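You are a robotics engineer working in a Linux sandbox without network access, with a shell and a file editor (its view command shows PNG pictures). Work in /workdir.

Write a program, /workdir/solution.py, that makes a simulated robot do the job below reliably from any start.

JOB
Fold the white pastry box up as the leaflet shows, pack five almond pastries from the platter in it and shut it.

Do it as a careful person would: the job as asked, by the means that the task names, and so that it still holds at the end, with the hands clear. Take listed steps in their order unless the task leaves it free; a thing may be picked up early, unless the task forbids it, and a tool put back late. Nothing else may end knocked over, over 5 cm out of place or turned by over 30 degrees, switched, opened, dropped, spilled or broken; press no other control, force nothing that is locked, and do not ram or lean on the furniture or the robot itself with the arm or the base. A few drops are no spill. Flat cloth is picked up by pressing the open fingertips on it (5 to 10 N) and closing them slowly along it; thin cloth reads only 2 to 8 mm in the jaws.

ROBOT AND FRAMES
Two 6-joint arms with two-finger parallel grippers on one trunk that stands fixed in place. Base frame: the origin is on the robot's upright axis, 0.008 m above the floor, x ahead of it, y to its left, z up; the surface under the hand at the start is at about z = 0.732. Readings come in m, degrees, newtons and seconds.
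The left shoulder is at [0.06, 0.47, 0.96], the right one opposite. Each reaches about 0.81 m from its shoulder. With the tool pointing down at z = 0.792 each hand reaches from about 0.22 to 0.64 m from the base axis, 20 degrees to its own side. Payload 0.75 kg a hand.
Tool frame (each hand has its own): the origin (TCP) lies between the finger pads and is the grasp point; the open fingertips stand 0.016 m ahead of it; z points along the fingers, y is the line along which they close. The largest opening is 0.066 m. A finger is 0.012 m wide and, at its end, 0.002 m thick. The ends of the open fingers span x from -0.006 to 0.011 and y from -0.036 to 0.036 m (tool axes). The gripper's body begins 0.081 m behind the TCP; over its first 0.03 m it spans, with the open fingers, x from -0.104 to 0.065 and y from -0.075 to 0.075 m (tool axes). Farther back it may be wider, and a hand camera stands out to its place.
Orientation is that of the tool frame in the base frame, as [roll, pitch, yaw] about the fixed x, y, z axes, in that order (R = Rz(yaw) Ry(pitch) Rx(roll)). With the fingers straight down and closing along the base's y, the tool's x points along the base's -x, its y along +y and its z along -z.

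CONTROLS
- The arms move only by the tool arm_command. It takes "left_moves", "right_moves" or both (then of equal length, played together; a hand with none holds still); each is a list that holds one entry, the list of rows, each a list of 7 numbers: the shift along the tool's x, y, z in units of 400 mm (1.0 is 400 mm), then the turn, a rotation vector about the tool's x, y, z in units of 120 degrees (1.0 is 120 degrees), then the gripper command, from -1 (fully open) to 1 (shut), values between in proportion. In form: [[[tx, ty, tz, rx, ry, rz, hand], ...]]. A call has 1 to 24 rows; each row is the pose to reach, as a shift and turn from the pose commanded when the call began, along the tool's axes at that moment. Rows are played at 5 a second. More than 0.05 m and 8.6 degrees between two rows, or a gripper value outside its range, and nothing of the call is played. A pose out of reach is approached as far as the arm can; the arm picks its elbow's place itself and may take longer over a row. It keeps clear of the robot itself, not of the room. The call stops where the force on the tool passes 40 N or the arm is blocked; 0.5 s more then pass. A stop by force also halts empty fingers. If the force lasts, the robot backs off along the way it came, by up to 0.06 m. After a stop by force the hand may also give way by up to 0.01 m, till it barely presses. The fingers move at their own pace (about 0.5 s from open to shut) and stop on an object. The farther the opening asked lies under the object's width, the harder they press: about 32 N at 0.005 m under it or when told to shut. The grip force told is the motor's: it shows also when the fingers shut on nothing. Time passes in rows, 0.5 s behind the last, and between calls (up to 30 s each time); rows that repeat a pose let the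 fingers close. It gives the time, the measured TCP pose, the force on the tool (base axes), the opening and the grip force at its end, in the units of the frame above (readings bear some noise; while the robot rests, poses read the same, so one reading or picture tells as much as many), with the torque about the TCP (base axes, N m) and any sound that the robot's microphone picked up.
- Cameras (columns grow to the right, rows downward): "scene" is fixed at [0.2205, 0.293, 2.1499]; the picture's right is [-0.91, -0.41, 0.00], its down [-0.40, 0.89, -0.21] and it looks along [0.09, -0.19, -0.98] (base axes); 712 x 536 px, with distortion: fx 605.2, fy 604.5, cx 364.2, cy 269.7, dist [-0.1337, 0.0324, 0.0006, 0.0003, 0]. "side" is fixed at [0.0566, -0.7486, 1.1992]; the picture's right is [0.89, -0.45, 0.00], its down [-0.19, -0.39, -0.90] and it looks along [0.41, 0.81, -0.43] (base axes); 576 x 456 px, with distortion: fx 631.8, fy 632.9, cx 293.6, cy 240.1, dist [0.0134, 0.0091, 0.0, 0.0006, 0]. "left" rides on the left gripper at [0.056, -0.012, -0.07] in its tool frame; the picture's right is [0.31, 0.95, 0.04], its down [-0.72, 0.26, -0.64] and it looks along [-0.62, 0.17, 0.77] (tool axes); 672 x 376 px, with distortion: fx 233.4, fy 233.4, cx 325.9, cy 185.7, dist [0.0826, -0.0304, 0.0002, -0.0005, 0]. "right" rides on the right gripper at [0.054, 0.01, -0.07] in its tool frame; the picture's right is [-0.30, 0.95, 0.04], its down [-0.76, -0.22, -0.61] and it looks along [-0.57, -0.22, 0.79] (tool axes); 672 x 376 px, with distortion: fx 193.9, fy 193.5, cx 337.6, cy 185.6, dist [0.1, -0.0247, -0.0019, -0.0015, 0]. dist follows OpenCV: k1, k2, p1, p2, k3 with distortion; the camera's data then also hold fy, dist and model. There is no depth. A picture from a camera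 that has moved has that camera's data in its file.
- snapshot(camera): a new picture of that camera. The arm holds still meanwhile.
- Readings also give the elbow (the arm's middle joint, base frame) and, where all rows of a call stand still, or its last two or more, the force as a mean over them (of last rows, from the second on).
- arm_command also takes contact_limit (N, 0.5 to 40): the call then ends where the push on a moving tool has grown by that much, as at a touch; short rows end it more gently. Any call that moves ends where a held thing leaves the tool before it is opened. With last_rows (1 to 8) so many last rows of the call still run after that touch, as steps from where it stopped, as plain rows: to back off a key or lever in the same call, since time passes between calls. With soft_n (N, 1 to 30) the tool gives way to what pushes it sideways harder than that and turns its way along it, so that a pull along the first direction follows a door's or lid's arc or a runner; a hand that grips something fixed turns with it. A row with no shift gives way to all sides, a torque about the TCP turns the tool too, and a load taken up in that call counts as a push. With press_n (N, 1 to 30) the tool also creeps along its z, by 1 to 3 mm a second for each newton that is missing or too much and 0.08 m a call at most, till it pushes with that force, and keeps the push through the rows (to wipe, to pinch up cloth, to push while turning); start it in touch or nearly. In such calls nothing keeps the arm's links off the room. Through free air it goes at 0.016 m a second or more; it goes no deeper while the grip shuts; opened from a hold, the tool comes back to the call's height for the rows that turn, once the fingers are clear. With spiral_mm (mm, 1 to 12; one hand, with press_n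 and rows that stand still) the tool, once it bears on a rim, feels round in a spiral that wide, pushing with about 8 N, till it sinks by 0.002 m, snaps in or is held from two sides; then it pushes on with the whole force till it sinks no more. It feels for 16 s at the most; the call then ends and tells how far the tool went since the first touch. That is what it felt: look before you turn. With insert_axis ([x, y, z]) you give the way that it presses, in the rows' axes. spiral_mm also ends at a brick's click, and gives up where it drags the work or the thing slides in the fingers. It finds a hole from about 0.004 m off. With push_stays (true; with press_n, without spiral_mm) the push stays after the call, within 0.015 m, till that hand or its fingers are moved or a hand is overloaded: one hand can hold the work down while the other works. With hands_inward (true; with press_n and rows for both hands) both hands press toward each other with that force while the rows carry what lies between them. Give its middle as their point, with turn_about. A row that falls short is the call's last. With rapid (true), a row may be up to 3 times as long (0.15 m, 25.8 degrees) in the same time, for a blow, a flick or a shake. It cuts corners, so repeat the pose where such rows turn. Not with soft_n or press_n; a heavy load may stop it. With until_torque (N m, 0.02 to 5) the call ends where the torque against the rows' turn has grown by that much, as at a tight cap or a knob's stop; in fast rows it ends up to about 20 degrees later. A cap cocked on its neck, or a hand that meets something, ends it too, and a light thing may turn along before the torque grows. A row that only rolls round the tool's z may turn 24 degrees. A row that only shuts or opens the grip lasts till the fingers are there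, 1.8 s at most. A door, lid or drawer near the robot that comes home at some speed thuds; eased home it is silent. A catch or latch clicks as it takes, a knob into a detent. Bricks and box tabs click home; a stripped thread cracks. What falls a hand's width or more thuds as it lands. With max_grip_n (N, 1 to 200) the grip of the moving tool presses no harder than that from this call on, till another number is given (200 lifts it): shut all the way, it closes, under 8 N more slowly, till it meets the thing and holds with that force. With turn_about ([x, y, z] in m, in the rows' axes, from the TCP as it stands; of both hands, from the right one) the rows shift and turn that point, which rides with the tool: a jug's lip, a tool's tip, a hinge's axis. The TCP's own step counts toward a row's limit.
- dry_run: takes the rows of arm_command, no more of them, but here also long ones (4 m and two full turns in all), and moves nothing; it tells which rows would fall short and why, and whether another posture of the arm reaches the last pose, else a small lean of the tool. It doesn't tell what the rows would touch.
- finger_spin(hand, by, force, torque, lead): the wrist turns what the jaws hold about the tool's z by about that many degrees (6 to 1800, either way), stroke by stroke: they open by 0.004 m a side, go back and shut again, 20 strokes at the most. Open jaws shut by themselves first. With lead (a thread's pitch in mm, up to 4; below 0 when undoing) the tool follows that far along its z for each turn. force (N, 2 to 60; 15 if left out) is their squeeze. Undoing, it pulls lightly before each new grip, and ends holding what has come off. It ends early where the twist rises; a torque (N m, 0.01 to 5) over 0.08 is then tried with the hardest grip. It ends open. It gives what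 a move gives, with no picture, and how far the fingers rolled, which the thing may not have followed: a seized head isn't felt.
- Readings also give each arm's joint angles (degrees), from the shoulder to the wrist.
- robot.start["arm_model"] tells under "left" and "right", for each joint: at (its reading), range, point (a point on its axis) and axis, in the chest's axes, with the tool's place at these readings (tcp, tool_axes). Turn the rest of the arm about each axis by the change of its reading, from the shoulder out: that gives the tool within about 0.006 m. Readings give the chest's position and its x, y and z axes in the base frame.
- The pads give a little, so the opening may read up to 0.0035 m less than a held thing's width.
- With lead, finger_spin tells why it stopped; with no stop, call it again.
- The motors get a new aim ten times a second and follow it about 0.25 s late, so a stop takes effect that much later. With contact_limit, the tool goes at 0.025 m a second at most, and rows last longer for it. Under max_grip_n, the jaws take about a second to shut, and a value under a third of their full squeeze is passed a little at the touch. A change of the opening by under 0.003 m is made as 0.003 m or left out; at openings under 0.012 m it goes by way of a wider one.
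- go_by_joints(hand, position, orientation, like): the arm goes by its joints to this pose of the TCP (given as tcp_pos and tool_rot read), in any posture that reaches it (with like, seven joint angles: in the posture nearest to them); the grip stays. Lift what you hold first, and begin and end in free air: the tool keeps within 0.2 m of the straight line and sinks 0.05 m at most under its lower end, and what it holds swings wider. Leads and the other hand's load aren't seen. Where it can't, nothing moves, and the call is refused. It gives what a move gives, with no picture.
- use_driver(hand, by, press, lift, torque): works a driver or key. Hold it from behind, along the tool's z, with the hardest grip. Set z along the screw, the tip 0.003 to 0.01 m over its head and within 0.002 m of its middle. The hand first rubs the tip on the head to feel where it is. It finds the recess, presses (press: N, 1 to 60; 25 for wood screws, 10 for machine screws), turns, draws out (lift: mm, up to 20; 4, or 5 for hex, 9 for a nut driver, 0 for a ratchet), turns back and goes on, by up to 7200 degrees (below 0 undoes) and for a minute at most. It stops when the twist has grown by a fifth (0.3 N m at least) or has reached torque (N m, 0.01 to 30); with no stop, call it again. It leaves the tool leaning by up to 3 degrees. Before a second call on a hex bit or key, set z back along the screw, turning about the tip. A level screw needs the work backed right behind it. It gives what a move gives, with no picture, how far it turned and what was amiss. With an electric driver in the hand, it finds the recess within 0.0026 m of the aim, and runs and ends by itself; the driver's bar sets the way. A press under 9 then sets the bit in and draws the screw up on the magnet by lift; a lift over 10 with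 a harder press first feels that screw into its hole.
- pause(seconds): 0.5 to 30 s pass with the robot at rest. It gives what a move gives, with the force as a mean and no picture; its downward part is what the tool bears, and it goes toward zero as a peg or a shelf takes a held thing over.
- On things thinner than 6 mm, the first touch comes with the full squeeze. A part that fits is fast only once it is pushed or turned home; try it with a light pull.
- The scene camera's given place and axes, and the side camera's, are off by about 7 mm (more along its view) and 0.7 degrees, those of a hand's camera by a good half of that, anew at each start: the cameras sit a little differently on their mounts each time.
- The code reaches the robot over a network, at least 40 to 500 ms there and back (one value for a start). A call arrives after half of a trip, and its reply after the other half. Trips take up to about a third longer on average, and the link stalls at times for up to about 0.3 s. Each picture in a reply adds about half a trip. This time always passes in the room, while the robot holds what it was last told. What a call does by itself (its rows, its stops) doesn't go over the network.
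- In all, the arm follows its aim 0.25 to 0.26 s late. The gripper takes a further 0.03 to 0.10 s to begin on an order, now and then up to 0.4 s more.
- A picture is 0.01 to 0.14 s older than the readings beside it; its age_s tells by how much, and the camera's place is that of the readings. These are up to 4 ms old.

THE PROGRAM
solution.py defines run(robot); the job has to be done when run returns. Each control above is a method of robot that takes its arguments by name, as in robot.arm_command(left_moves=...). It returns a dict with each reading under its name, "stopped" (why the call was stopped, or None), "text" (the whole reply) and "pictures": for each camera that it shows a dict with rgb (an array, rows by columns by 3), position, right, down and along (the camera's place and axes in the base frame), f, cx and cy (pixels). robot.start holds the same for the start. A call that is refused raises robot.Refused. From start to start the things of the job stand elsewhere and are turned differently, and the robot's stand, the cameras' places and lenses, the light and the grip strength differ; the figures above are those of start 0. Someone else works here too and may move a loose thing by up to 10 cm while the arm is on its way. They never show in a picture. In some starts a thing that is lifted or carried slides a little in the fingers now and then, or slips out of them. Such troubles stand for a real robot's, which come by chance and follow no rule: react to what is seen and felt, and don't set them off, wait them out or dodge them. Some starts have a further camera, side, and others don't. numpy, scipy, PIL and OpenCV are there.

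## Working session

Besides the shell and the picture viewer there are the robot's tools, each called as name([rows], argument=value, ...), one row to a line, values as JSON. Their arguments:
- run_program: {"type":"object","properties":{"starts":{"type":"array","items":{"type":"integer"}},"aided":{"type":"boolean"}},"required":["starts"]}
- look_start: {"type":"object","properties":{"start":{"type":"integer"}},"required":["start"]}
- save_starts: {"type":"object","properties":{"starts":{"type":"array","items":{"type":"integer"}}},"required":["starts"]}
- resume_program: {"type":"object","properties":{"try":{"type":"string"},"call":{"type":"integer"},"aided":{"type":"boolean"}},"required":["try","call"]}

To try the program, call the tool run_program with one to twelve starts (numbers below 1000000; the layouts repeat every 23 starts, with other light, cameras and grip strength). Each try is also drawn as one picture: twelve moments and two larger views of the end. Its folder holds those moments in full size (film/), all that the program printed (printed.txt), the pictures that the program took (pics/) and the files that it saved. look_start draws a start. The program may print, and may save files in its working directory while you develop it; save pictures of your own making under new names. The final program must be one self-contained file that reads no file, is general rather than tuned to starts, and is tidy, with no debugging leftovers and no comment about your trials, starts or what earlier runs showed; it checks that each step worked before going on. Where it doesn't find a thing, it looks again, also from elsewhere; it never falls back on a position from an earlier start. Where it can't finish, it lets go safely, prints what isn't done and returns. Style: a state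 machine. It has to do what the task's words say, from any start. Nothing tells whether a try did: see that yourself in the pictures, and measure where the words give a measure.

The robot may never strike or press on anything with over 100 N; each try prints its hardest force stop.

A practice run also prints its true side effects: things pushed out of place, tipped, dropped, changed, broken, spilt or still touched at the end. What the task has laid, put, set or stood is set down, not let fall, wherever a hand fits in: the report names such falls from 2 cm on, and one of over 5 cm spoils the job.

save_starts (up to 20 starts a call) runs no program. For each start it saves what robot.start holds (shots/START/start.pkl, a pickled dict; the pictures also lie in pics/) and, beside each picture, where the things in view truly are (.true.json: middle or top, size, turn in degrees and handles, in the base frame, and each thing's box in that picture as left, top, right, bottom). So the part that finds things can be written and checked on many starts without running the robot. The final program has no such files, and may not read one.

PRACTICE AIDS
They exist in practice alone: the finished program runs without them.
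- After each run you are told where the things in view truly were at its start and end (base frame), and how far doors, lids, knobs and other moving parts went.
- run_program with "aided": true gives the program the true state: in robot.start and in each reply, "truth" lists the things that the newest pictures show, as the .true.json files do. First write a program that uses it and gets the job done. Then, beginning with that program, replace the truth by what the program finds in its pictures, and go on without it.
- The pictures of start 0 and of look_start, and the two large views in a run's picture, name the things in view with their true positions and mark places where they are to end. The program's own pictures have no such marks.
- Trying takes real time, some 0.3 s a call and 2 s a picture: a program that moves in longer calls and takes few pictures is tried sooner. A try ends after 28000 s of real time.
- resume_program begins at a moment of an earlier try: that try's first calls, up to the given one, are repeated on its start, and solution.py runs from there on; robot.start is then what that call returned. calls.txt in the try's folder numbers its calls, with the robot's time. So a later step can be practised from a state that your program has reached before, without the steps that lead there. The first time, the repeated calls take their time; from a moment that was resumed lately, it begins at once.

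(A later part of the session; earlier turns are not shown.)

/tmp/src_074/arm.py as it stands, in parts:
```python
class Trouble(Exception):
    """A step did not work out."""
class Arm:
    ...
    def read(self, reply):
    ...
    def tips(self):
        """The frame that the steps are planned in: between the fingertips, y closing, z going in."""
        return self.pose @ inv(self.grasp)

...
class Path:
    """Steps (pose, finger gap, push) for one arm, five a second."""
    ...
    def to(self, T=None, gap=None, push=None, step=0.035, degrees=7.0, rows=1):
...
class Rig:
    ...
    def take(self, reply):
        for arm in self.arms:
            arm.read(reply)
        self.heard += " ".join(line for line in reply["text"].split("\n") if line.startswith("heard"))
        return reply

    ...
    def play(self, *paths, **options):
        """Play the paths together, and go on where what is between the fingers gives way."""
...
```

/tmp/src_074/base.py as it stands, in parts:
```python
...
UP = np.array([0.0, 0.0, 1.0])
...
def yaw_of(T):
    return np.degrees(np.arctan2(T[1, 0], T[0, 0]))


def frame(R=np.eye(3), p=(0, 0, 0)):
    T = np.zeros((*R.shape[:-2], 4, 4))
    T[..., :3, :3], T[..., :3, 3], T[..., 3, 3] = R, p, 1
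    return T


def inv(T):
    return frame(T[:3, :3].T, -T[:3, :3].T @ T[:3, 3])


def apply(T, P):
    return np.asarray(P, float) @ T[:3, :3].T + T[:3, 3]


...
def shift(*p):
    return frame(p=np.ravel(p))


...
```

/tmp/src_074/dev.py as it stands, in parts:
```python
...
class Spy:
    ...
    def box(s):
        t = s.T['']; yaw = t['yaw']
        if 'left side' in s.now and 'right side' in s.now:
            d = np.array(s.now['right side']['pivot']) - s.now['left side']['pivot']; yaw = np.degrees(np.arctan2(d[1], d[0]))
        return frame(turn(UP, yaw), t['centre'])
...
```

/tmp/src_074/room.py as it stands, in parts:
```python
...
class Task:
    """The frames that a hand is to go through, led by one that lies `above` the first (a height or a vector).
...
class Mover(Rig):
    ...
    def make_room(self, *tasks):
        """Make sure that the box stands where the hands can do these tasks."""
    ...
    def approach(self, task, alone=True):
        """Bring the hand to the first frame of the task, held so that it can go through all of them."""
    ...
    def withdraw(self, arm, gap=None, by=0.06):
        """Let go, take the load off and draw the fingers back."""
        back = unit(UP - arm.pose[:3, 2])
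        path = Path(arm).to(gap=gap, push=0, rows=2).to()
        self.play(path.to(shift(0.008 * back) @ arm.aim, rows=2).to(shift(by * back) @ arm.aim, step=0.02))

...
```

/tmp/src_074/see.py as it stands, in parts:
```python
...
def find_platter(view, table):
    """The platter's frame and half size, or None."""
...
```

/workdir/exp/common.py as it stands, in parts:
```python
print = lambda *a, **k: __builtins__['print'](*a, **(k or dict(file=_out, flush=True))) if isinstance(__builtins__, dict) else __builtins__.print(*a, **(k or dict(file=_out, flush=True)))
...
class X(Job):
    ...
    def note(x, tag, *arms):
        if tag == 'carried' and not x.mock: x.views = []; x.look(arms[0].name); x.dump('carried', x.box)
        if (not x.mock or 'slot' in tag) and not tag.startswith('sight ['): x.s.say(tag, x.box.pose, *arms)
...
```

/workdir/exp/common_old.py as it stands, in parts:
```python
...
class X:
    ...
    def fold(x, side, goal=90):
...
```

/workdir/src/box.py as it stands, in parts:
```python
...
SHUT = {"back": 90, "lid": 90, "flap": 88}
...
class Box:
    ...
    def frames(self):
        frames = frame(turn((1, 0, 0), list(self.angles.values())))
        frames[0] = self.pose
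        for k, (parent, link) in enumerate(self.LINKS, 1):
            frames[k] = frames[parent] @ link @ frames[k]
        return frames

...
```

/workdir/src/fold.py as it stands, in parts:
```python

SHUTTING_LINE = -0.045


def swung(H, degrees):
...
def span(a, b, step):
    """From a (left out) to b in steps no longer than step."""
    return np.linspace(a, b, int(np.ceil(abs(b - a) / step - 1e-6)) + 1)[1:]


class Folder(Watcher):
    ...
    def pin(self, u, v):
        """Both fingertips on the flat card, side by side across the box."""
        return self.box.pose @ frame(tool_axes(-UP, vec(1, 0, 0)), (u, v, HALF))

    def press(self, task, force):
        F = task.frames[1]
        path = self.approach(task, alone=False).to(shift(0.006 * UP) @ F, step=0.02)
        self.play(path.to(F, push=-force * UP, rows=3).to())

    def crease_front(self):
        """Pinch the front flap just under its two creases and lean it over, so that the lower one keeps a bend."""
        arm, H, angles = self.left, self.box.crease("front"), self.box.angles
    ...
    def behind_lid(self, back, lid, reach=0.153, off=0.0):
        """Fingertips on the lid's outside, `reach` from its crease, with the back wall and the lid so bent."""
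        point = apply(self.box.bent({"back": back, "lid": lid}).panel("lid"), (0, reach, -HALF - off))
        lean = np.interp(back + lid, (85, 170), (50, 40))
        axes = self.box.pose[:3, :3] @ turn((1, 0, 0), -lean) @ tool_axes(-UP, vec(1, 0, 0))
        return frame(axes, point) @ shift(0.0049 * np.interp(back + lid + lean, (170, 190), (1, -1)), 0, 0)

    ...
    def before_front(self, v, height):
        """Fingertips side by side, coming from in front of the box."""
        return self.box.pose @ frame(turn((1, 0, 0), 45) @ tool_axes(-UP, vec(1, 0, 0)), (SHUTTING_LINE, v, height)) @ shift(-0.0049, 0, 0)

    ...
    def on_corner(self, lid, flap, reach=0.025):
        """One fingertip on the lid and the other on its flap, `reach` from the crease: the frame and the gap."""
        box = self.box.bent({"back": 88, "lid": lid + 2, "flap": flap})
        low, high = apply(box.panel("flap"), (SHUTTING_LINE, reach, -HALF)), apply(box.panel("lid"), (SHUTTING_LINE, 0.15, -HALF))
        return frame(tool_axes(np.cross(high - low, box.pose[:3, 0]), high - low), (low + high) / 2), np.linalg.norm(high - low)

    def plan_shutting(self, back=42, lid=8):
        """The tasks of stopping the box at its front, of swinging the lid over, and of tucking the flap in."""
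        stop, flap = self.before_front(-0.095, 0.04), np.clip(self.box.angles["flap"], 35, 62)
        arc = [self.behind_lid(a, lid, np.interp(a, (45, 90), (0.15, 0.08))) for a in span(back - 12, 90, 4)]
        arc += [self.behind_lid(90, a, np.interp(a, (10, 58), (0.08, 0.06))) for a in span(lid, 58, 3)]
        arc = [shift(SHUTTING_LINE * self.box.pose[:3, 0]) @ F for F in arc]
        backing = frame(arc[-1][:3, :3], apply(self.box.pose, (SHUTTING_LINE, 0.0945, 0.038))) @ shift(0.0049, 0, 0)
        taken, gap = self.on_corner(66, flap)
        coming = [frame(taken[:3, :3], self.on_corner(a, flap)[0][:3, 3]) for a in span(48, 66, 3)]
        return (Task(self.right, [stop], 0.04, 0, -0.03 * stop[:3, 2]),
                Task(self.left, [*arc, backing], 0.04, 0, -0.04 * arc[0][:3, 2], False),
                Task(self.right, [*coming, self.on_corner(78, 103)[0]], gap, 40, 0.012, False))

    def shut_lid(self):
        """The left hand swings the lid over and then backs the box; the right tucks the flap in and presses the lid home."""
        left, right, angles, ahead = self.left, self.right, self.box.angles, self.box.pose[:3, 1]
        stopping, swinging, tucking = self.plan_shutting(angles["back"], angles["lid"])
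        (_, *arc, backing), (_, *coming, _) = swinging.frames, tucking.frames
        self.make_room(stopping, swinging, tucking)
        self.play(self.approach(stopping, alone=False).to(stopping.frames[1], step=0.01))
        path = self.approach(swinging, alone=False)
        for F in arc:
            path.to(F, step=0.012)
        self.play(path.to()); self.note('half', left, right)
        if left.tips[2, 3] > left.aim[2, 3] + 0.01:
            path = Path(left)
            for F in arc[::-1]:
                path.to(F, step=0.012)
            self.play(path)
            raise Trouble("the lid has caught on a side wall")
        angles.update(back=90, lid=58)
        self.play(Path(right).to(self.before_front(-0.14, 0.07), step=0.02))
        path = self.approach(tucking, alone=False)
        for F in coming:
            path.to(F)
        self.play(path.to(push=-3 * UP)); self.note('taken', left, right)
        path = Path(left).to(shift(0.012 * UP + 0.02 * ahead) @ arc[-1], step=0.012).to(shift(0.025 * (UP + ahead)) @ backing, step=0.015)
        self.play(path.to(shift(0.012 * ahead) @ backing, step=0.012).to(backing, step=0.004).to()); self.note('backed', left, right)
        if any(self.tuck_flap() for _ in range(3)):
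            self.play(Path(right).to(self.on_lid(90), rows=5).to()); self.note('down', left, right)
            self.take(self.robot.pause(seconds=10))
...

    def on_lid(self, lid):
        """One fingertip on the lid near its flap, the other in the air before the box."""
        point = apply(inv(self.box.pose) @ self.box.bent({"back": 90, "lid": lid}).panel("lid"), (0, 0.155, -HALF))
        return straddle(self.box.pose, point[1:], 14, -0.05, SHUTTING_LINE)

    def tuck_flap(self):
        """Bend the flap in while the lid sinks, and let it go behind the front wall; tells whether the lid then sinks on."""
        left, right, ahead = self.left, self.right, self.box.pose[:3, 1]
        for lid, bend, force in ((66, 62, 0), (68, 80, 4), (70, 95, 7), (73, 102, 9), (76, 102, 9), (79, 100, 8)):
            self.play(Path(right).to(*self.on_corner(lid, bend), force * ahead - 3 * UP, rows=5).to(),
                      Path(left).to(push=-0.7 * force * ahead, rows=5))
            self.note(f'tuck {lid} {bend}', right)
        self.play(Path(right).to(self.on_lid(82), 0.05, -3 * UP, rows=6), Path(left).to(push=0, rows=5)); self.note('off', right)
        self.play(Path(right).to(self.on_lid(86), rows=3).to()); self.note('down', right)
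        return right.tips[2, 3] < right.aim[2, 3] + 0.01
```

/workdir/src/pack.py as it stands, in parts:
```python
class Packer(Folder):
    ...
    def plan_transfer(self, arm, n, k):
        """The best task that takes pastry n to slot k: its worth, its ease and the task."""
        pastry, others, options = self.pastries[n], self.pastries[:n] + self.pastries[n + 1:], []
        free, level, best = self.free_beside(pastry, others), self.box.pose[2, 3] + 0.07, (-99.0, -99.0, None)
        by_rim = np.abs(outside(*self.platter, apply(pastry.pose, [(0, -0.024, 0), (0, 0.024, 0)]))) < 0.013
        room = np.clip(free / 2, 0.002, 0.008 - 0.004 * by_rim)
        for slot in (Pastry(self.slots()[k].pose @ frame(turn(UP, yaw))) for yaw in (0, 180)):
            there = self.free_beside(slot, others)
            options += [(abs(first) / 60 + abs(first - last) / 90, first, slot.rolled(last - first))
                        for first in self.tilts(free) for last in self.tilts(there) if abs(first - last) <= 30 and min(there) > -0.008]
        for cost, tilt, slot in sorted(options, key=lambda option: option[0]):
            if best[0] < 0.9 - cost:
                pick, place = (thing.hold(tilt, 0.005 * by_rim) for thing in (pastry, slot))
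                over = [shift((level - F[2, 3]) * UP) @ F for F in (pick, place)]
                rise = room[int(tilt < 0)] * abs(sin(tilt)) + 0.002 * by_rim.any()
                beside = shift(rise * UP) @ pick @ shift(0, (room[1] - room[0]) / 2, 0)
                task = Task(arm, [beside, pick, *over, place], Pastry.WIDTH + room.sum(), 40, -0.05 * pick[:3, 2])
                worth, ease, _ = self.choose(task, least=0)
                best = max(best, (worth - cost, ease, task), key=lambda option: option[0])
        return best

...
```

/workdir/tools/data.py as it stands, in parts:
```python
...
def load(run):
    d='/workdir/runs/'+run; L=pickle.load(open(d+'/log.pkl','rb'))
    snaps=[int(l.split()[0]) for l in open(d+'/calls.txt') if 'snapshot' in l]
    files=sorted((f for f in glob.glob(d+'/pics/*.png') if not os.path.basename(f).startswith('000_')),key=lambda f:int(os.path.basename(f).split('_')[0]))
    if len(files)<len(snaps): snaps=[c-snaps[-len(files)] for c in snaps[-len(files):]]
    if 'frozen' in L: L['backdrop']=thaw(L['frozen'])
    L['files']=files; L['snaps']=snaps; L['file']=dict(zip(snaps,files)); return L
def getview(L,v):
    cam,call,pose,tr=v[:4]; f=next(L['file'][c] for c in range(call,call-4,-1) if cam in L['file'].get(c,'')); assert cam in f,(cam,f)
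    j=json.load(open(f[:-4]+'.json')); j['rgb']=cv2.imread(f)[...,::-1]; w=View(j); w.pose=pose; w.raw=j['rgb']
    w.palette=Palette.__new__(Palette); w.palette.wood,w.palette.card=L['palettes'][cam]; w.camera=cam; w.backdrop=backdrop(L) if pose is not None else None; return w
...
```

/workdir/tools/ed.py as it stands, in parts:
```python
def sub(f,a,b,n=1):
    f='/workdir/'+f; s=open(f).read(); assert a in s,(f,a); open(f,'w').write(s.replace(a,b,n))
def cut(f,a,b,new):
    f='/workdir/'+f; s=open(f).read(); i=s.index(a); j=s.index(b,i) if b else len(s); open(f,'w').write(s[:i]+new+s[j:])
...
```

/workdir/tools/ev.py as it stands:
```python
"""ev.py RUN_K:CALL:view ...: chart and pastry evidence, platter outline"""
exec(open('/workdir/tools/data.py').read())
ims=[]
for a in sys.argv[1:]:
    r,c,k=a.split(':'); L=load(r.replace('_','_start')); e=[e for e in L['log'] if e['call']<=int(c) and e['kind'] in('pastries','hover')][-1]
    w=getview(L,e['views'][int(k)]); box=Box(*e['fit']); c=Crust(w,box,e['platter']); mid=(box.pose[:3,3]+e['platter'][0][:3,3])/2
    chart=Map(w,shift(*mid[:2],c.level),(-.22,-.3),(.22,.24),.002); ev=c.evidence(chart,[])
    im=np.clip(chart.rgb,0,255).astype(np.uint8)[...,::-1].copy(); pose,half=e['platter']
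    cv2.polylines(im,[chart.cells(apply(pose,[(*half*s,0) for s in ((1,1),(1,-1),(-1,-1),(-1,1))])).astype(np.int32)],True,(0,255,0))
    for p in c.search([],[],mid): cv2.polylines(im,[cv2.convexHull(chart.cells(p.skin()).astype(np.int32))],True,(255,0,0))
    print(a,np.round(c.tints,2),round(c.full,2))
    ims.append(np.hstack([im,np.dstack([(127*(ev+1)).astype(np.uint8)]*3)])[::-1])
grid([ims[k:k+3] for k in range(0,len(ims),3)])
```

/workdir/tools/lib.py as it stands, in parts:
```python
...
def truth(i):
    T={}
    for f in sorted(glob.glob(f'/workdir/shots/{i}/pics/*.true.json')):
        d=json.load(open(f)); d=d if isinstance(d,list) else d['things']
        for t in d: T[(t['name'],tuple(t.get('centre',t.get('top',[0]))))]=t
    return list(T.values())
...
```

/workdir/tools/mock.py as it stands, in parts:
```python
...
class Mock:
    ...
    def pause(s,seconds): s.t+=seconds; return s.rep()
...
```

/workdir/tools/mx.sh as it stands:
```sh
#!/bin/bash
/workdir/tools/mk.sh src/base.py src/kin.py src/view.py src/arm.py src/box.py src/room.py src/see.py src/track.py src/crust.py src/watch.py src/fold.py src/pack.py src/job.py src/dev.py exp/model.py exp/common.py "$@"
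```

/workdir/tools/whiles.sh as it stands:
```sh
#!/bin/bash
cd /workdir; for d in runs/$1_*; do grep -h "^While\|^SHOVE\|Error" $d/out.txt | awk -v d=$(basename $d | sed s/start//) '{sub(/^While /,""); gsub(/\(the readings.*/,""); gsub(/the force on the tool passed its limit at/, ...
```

View /tmp/m.png

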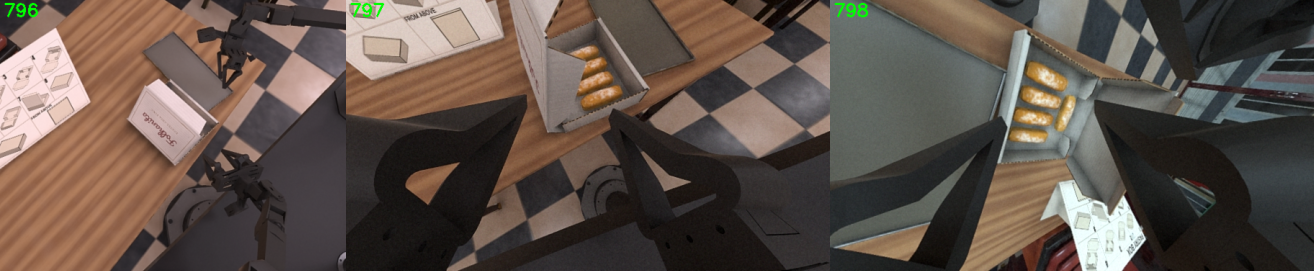

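```bash
cd /workdir && python3 - <<'EOF'
exec(open('tools/ed.py').read())
cut('src/fold.py','    def plan_shutting(','    def on_lid(','''    def plan_shutting(self, back=42, lid=8):
        """The tasks of stopping the box at its front, of swinging the lid over, and of tucking the flap in.

        A lid that is bent already is swung by the back wall.
        """
        stop, flap, ahead = self.before_front(-0.095, 0.04), np.clip(self.box.angles["flap"], 35, 62), self.box.pose[:3, 1]
        arc = [self.behind_lid(a, lid, np.interp(a, (45, 90), (0.15, 0.08))) for a in span(back - 12, 90, 4)]
        arc += [self.behind_lid(90, a, np.interp(a, (10, 58), (0.08, 0.06))) for a in span(lid, 58, 3)]
        arc = [shift(SHUTTING_LINE * self.box.pose[:3, 0]) @ F for F in arc]
        backing = frame(arc[-1][:3, :3], apply(self.box.pose, (SHUTTING_LINE, 0.0945, 0.038))) @ shift(0.0049, 0, 0)
        if lid > BENT_LID:
            arc = [shift(off * ahead - min(0.016, off / 2) * UP) @ backing for off in np.linspace(0.06, 0, 13)]
        taken, gap = self.on_corner(66, flap)
        coming = [frame(taken[:3, :3], self.on_corner(a, flap)[0][:3, 3]) for a in span(36 if lid > BENT_LID else 48, 66, 3)]
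        swinging = Task(self.left, [*arc, backing], 0.04, 0, -0.04 * arc[0][:3, 2], False)
        return (Task(self.right, [stop], 0.04, 0, -0.03 * stop[:3, 2]), swinging,
                Task(self.right, [*coming, self.on_corner(78, 103)[0]], gap, 40, 0.012, False, swinging))

    def shut_lid(self):
        """The left hand swings the lid over and then backs the box; the right tucks the flap in and presses the lid home."""
        left, right, angles, ahead = self.left, self.right, self.box.angles, self.box.pose[:3, 1]
        stopping, swinging, tucking = self.plan_shutting(angles["back"], angles["lid"])
        (_, *arc, backing), (_, *coming, _), bent = swinging.frames, tucking.frames, angles["lid"] > BENT_LID
        self.make_room(stopping, swinging, tucking)
        self.play(self.approach(stopping, alone=False).to(stopping.frames[1], step=0.01))
        self.play(self.approach(swinging, alone=False).through(arc, step=0.012).to()); self.note('half', left, right)
        if left.tips[2, 3] > left.aim[2, 3] + 0.01:
            self.play(Path(left).through(arc[::-1], step=0.012))
            raise Trouble("the lid has caught on a side wall")
        angles.update(back=90, lid=angles["lid"] if bent else 58)
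        self.play(Path(right).to(self.before_front(-0.14, 0.07), step=0.02))
        self.play(self.approach(tucking, alone=False).through(coming).to(push=-3 * UP)); self.note('taken', left, right)
        if not bent:
            path = Path(left).to(shift(0.012 * UP + 0.02 * ahead) @ arc[-1], step=0.012).to(shift(0.025 * (UP + ahead)) @ backing, step=0.015)
            self.play(path.to(shift(0.012 * ahead) @ backing, step=0.012).to(backing, step=0.004).to()); self.note('backed', left, right)
        if any(self.tuck_flap(extra) for extra in (0, 3, 6)):
            self.take(self.robot.pause(seconds=10))
        self.play(Path(left).to(shift(0.03 * ahead) @ backing, step=0.01))
        self.withdraw(left, by=0.08); self.note('left off')
        self.withdraw(right, by=0.09)
        self.take(self.robot.pause(seconds=5))
        angles.update(SHUT)

''')
cut('src/fold.py','    def tuck_flap(',None,'''    def tuck_flap(self, extra):
        """Bend the flap in while the lid sinks, and let it go behind the front wall; tells whether the lid then goes home.

        The flap is pushed `extra` newtons harder, and harder still while the hand falls short.
        """
        left, right, ahead = self.left, self.right, self.box.pose[:3, 1]
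        for lid, bend, force in ((66, 62, 0), (68, 80, 4), (70, 95, 7), (73, 102, 9), (76, 102, 9), (79, 100, 8)):
            while True:
                self.play(Path(right).to(*self.on_corner(lid, bend), force * (1 + extra / 9) * ahead - 3 * UP, rows=5).to(),
                          Path(left).to(push=-0.7 * force * ahead, rows=5))
                self.note(f'tuck {lid} {bend}', right)
                if lid != 73 or extra >= 9 or (right.tips - right.aim)[:3, 3] @ ahead > 0.0005:
                    break
                extra += 3
        self.play(Path(right).to(self.on_lid(82), 0.05, -3 * UP, rows=6), Path(left).to(push=0, rows=5)); self.note('off', right)
        for lid, short in ((86, 0.01), (90, 0.003)):
            self.play(Path(right).to(self.on_lid(lid), rows=4).to()); self.note('down', left, right)
            if right.tips[2, 3] > right.aim[2, 3] + short:
                return False
        return True
''')
sub('src/fold.py','SHUTTING_LINE = -0.045\n','SHUTTING_LINE = -0.045\nBENT_LID = 42\n')
sub('src/arm.py','''        return self


class Rig:''','''        return self

    def through(self, frames, **pace):
        for T in frames:
            self.to(T, **pace)
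        return self


class Rig:''')
sub('src/pack.py','self.box.pose[2, 3] + 0.07, (-99.0','self.box.pose[2, 3] + 0.088, (-99.0')
EOF
cat > tools/evalplatter.py <<'EOF'
"""evalplatter.py [patch]: platter fit vs the fit on the emptied platter (last packing look)"""
exec(open('/workdir/tools/data.py').read())
for f in sys.argv[1:]: exec(open(f).read())
ims=[]
for d in sorted(glob.glob('runs/07[14-9]_*')+glob.glob('runs/069_*')+glob.glob('runs/08*')):
    if not os.path.exists(d+'/log.pkl'): continue
    L=load(d[5:]); E=[e for e in L['log'] if e['kind']=='pastries']
    if not E: continue
    call=max(c for c in L['snaps'] if c<=L['log'][0]['call']); v=[v for v in E[0]['views'] if v[0]=='scene'][-1]
    vs=[getview(L,('scene',call,v[2],None))]+[getview(L,[v for v in e['views'] if v[0]=='scene'][-1]) for e in (E[0],E[-1])]
    F=[find_platter(w,L['table']) for w in vs]; o=[]
    for pose,half in F[:2]:
        D=inv(F[2][0])@pose; o.append((round(D[0,3]*1000),round(D[1,3]*1000),round((yaw_of(D)+90)%180-90),round(1000*(half[0]-F[2][1][0]))))
    T=[t for t in truth(int(d.split('start')[1])%23) if t['name']=='platter']; tr=T and np.round(1000*apply(inv(F[0][0]),T[0]['centre'])[:2]).astype(int).tolist()
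    if np.abs(o).max()>6 or tr and np.abs(tr).max()>6: print(d[5:],*o,'true',tr)
EOF
OMP_NUM_THREADS=2 python3 tools/evalplatter.py
```

```text
069_start15 (0, 0, 0, 0) (0, 0, 0, 0) true [5, 8]
069_start21 (-31, 1, 0, 0) (0, 0, 0, 0) true [20, 2]
071_start46 (0, 0, 0, 0) (0, 0, 0, 0) true [-9, 0]
071_start55 (-40, -1, 0, -5) (-40, -1, 0, -5) true []
074_start80 (-7, 1, 0, -5) (-7, 1, 0, -5) true [-4, -1]
074_start83 (-2, -3, 0, 0) (-2, -3, 0, 0) true [10, 1]
```

```bash
cd /workdir && wc -l src/*.py && ls tools exp
```

```text
   210 src/arm.py
    89 src/base.py
   167 src/box.py
    68 src/crust.py
    58 src/dev.py
   627 src/fold.py
   141 src/job.py
    74 src/kin.py
   188 src/pack.py
   288 src/room.py
   179 src/see.py
   142 src/track.py
   139 src/view.py
   224 src/watch.py
  2594 total
exp:
all.py
common.py
common2.py
common_old.py
dbg.py
dbg2.py
e1.py
e10.py
e11.py
e12.py
e2.py
e3.py
e4.py
e5.py
e6.py
e7.py
e8.py
e9.py
model.py
old_front.txt
s1.py
state.py
turn.py
wall.py

tools:
allv.pkl
boxes.pkl
brief.sh
cal.py
data.py
ed.py
ev.py
evalcrust.py
evalplatter.py
evaltrack.py
fing.py
fit0.py
fri.py
lib.py
mk.sh
mock.py
mockall.sh
mont.py
mx.sh
out.sh
pics.py
pk.sh
plan.py
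pv.py
recal.py
rs.py
show.py
tops.py
u.py
whiles.sh
```

```bash
cd /workdir && cat src/see.py
```

```text
def hidden(points, eye, balls):
    """Which points the balls hide from the eye."""
    rays, centres = points - eye, balls[:, :3] - eye
    nearest = rays[:, None] * np.clip(rays @ centres.T / (rays ** 2).sum(1)[:, None], 0, 1)[..., None]
    return (np.linalg.norm(nearest - centres, axis=2) < balls[:, 3]).any(1)


def around(view, box, margin, cell):
    """A map of the table under and round the box."""
    pose = frame(tool_axes(UP, np.cross(UP, box.pose[:3, 0])), box.pose[:3, 3])
    rim = apply(inv(pose), box.rim())[:, :2]
    return Map(view, pose, rim.min(0) - margin, rim.max(0) + margin, cell)


def search_box(view, box, reach, yaws):
    """The box shifted and turned on the table to where it covers the most card and the least wood."""
    chart, options = around(view, box, reach + 0.05, 0.005), []
    evidence = np.dstack([chart.card * chart.plain * ramp(chart.bright, 0.3, 0.6) - chart.wood, chart.wood])
    for yaw in yaws:
        turned = Box(about(box.pose[:3, 3], UP, yaw) @ box.pose, box.angles)
        labels = chart.draw(turned.drawing(view.pose[:3, 3]))
        whole, walls = (labels > 0).astype(np.float32), (labels > 1).astype(np.float32)
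        score, move = chart.match(evidence, np.dstack([whole - cv2.blur(whole, (9, 9)), -0.25 * walls]), reach)
        options.append((score, move @ turned.pose))
    return Box(max(options, key=lambda option: option[0])[1], box.angles)


def edge_marks(box, eye, along=0.0):
    return np.vstack([apply(T, PANELS[name].marks + along * PANELS[name].ways) for name, T in box.faces(eye).items()])


def outline(view, box):
    """Which edge marks lie on the box's outline in this view, their pixels, their outward normals, and whether wood lies round them."""
    eye, chart = view.pose[:3, 3], around(view, box, 0.08, 0.002)
    image, marks, ahead = chart.draw(box.drawing(eye)), edge_marks(box, eye), edge_marks(box, eye, 1e-4)
    labels = np.concatenate([[k] * len(panel.marks) for k, panel in enumerate(PANELS.values(), 1)])

    def across(a, b):
        return (b - a)[:, ::-1] * (1, -1) / (np.linalg.norm(b - a, axis=1, keepdims=True) + 1e-12)

    cells, pixels = chart.cells(marks), view.pixels(marks)
    normals = across(cells, chart.cells(ahead))
    seen = {k: sample(image, cells + k * normals, cv2.INTER_NEAREST) for k in (-4, -2, 2, 4)}
    side = sum(s * ((seen[2 * s] == 0) & (seen[4 * s] == 0) & (seen[-2 * s] == labels)) for s in (-1, 1))
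    keep = np.flatnonzero((side != 0) & view.inside(pixels))
    clear = sample(cv2.erode(chart.plain.astype(np.uint8), np.ones((21, 21))), cells[keep], cv2.INTER_NEAREST) > 0
    return keep, pixels[keep], -(side[:, None] * across(pixels, view.pixels(ahead)))[keep], clear


def find_edges(view, box, radius):
    """Seek the card's edge within `radius` pixels of the outline: marks, pixels found, normals, and marks in plain view."""
    keep, pixels, normals, clear = outline(view, box)
    steps = np.arange(-radius - 3, radius + 3.01, 0.25)
    rgb = view.colours(pixels[:, None] + normals[:, None] * steps[:, None])
    white, bright = view.palette.white(rgb), view.palette.bright(rgb)
    wood = (view.palette.grey(rgb) < 0.45) & (bright > 0.22)
    drop, steps = (white[:, 8:-16] - white[:, 16:-8]) * wood[:, 24:], steps[12:-12]
    peak = drop.max(1, keepdims=True)
    weights = np.maximum(drop - 0.6 * peak, 0) * (np.abs(steps - steps[drop.argmax(1), None]) < 2)
    offsets, found = weights @ steps / (weights.sum(1) + 1e-9), peak[:, 0] > 0.15
    plain = wood[:, len(steps) // 2 + 24] | clear & (bright[:, len(steps) // 2:][:, :25].min(1) > 0.5)
    return keep[found], (pixels + normals * offsets[:, None])[found], normals[found], plain.sum()


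def refit(misfit, x, spread, wide, narrow):
    """One least-squares step, x being about 0 within `spread`, that ever more plays down misfits over `narrow`."""
    errors, step = misfit(x), 0 * x
    J = np.column_stack([(misfit(x + 0.01 * e) - errors) / 0.01 for e in np.eye(len(x))])
    for scale in np.geomspace(wide, narrow, 10):
        weighted, prior = J.T / (1 + ((errors + J @ step) / scale) ** 2), (scale / 2 / spread) ** 2
        step = -np.linalg.solve(weighted @ J + np.diag(prior), weighted @ errors + prior * x)
    return x + step, weighted @ J


def align(model, views, spread, radii):
    """Fit the box `model(x)` to the views, x being about 0 within `spread`.

    Gives x, its information matrix, and how many marks fit and are in plain view.
    """
    x = np.zeros(len(spread))
    for radius in radii:
        edges = [find_edges(view, model(x), radius) for view in views]

        def misfit(x):
            box = model(x)
            return np.concatenate([((view.pixels(edge_marks(box, view.pose[:3, 3])[keep]) - found) * normals).sum(1)
                                   for view, (keep, found, normals, _) in zip(views, edges)])

        x, information = refit(misfit, x, spread / 3, radius, max(0.6, radius / 6))
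    return x, information, (np.abs(misfit(x)) < 1).sum(), sum(edge[3] for edge in edges)


def beyond(x, y, half, corner=0.0):
    """How far points lie outside a rectangle with rounded corners."""
    a, b = np.abs(x) - half[0] + corner, np.abs(y) - half[1] + corner
    return np.hypot(np.maximum(a, 0), np.maximum(b, 0)) + np.minimum(np.maximum(a, b), 0) - corner


def outside(pose, half, points):
    """How far points lie outside a rectangle in the xy plane of `pose`."""
    return beyond(*apply(inv(pose), points).T[:2], half)


def contrast(half, corner, inner, outer, part=1.0):
    """A stencil: the mean of a band inside a rectangle's edge less a part of that of a band outside it."""
    def weights(x, y):
        d = beyond(x, y, half, corner)
        inside, outside = ramp(-d, 0, 0.002) * (d > -inner), ramp(d, 0, 0.002) * ramp(outer - d, 0, 0.002)
        return inside / inside.sum() - part * outside / outside.sum()
    return weights


def find_platter(view, table):
    """The platter's frame and half size, or None."""
    chart = Map(view, shift(0, 0, table + 0.006), (0.15, -0.6), (0.85, 0.3), 0.003)
    foreign, options = np.maximum(1 - ramp(chart.tan, 0.2, 0.8), ramp(view.palette.foreign(chart.rgb), 0.1, 0.25)), []
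    foreign -= ndimage.grey_opening(chart.card * ramp(chart.bright, 0.6, 0.8), 5) / 2
    for half in np.outer(np.linspace(0.91, 1.12, 8), (0.165, 0.073)):
        options.append((*chart.find(foreign, contrast(half, 0, 0.015, 0.012), 0.21, range(0, 180, 2)), half))
    score, pose, half = max(options, key=lambda option: option[0])
    return (pose, half) if score > 0.3 else None


def find_leaflet(view, box):
    """The leaflet, which stands leaning back, as a list of one block or none."""
    chart = Map(view, shift(0, 0, box.pose[2, 3]), (0.3, -0.45), (0.85, 0.9), 0.003)
    taken = ndimage.binary_dilation(chart.draw(box.drawing(view.pose[:3, 3])), iterations=2)
    parts, count = ndimage.label(ndimage.binary_opening((chart.card > 0.6) & (chart.bright > 0.6) & ~taken, iterations=2))
    sizes = np.bincount(parts.ravel(), minlength=2)[1:]
    if sizes.max() < 500:
        return []
    sheet = ndimage.binary_fill_holes(parts == 1 + sizes.argmax())
    edge, options = chart.points[sheet & ~ndimage.binary_erosion(sheet)], []
    for yaw in range(-50, 51):
        P = edge @ turn(UP, yaw)
        options.append((P[P[:, 0] < P[:, 0].min() + 0.008], yaw))
    foot, yaw = max(options, key=lambda option: len(option[0]))
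    pose = frame(turn(UP, yaw)) @ shift(foot[:, 0].min(), 0, foot[0, 2]) @ frame(turn((0, 1, 0), 25))
    return [block(pose, (0, foot[:, 1].min() - 0.005, 0), (0.3, foot[:, 1].max() + 0.005, 0.3))]


class Backdrop:
    """The table's top. Where bare wood lies behind the box, whatever is white must be the box."""

    def __init__(self, view, blank, things):
        chart = Map(view, shift(0, 0, blank.pose[2, 3]), (0.1, -0.7), (1.0, 1.0), 0.004)
        shade = chart.rgb / view.palette.wood
        parts, _ = ndimage.label(ndimage.binary_opening((np.ptp(shade, axis=-1) < 0.16 * shade[..., 0]) & (shade[..., 0] > 0.6), iterations=3))
        sizes = np.bincount(parts.ravel(), minlength=2)[1:]
        wood = np.isin(parts, 1 + np.flatnonzero(sizes >= 0.08 * sizes.max()))
        corners = np.vstack([np.argwhere(wood)[:, ::-1], chart.cells(apply(blank.pose, PANELS["floor"].outline))])
        self.chart, self.things = chart, things
        self.top = cv2.fillConvexPoly(np.zeros(parts.shape, np.uint8), cv2.convexHull(corners.astype(np.int32)), 1)
        panels = chart.draw(blank.drawing(view.pose[:3, 3]))
        foreign = self(chart) & ~ndimage.binary_dilation(panels, iterations=2) & (np.ptp(shade, axis=-1) > 0.3 * shade[..., 0])
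        self.trim(1.0 * wood + 3 * (panels == 1) - 3 * foreign)

    def trim(self, evidence):
        """Cut the top off along the straight near edge that leaves out the most evidence against it."""
        cuts = []
        for yaw in range(-30, 31):
            depth = ((self.chart.points @ turn(UP, yaw)[:, 0] + 1) / self.chart.cell).astype(int)
            sums = np.bincount(depth.ravel(), evidence.ravel()).cumsum()
            cuts.append((sums.min(), depth > sums.argmin()))
        self.top *= min(cuts, key=lambda cut: cut[0])[1]

    def bears(self, points):
        """Which of these (x, y) lie on the table."""
        return sample(self.top, (points - self.chart.low) / self.chart.cell) > 0

    def __call__(self, chart):
        plain = self.bears(chart.onto(self.chart.pose))
        for undo, low, high in self.things:
            axes = [0, 1, 2] if undo[2, 2] > 0.99 else [1, 2, 0]
            at = chart.onto(inv(undo) @ frame(np.eye(3)[:, axes]))
            plain &= ((at < low[axes[:2]] - 0.004) | (at > high[axes[:2]] + 0.004)).any(-1)
        return plain
```

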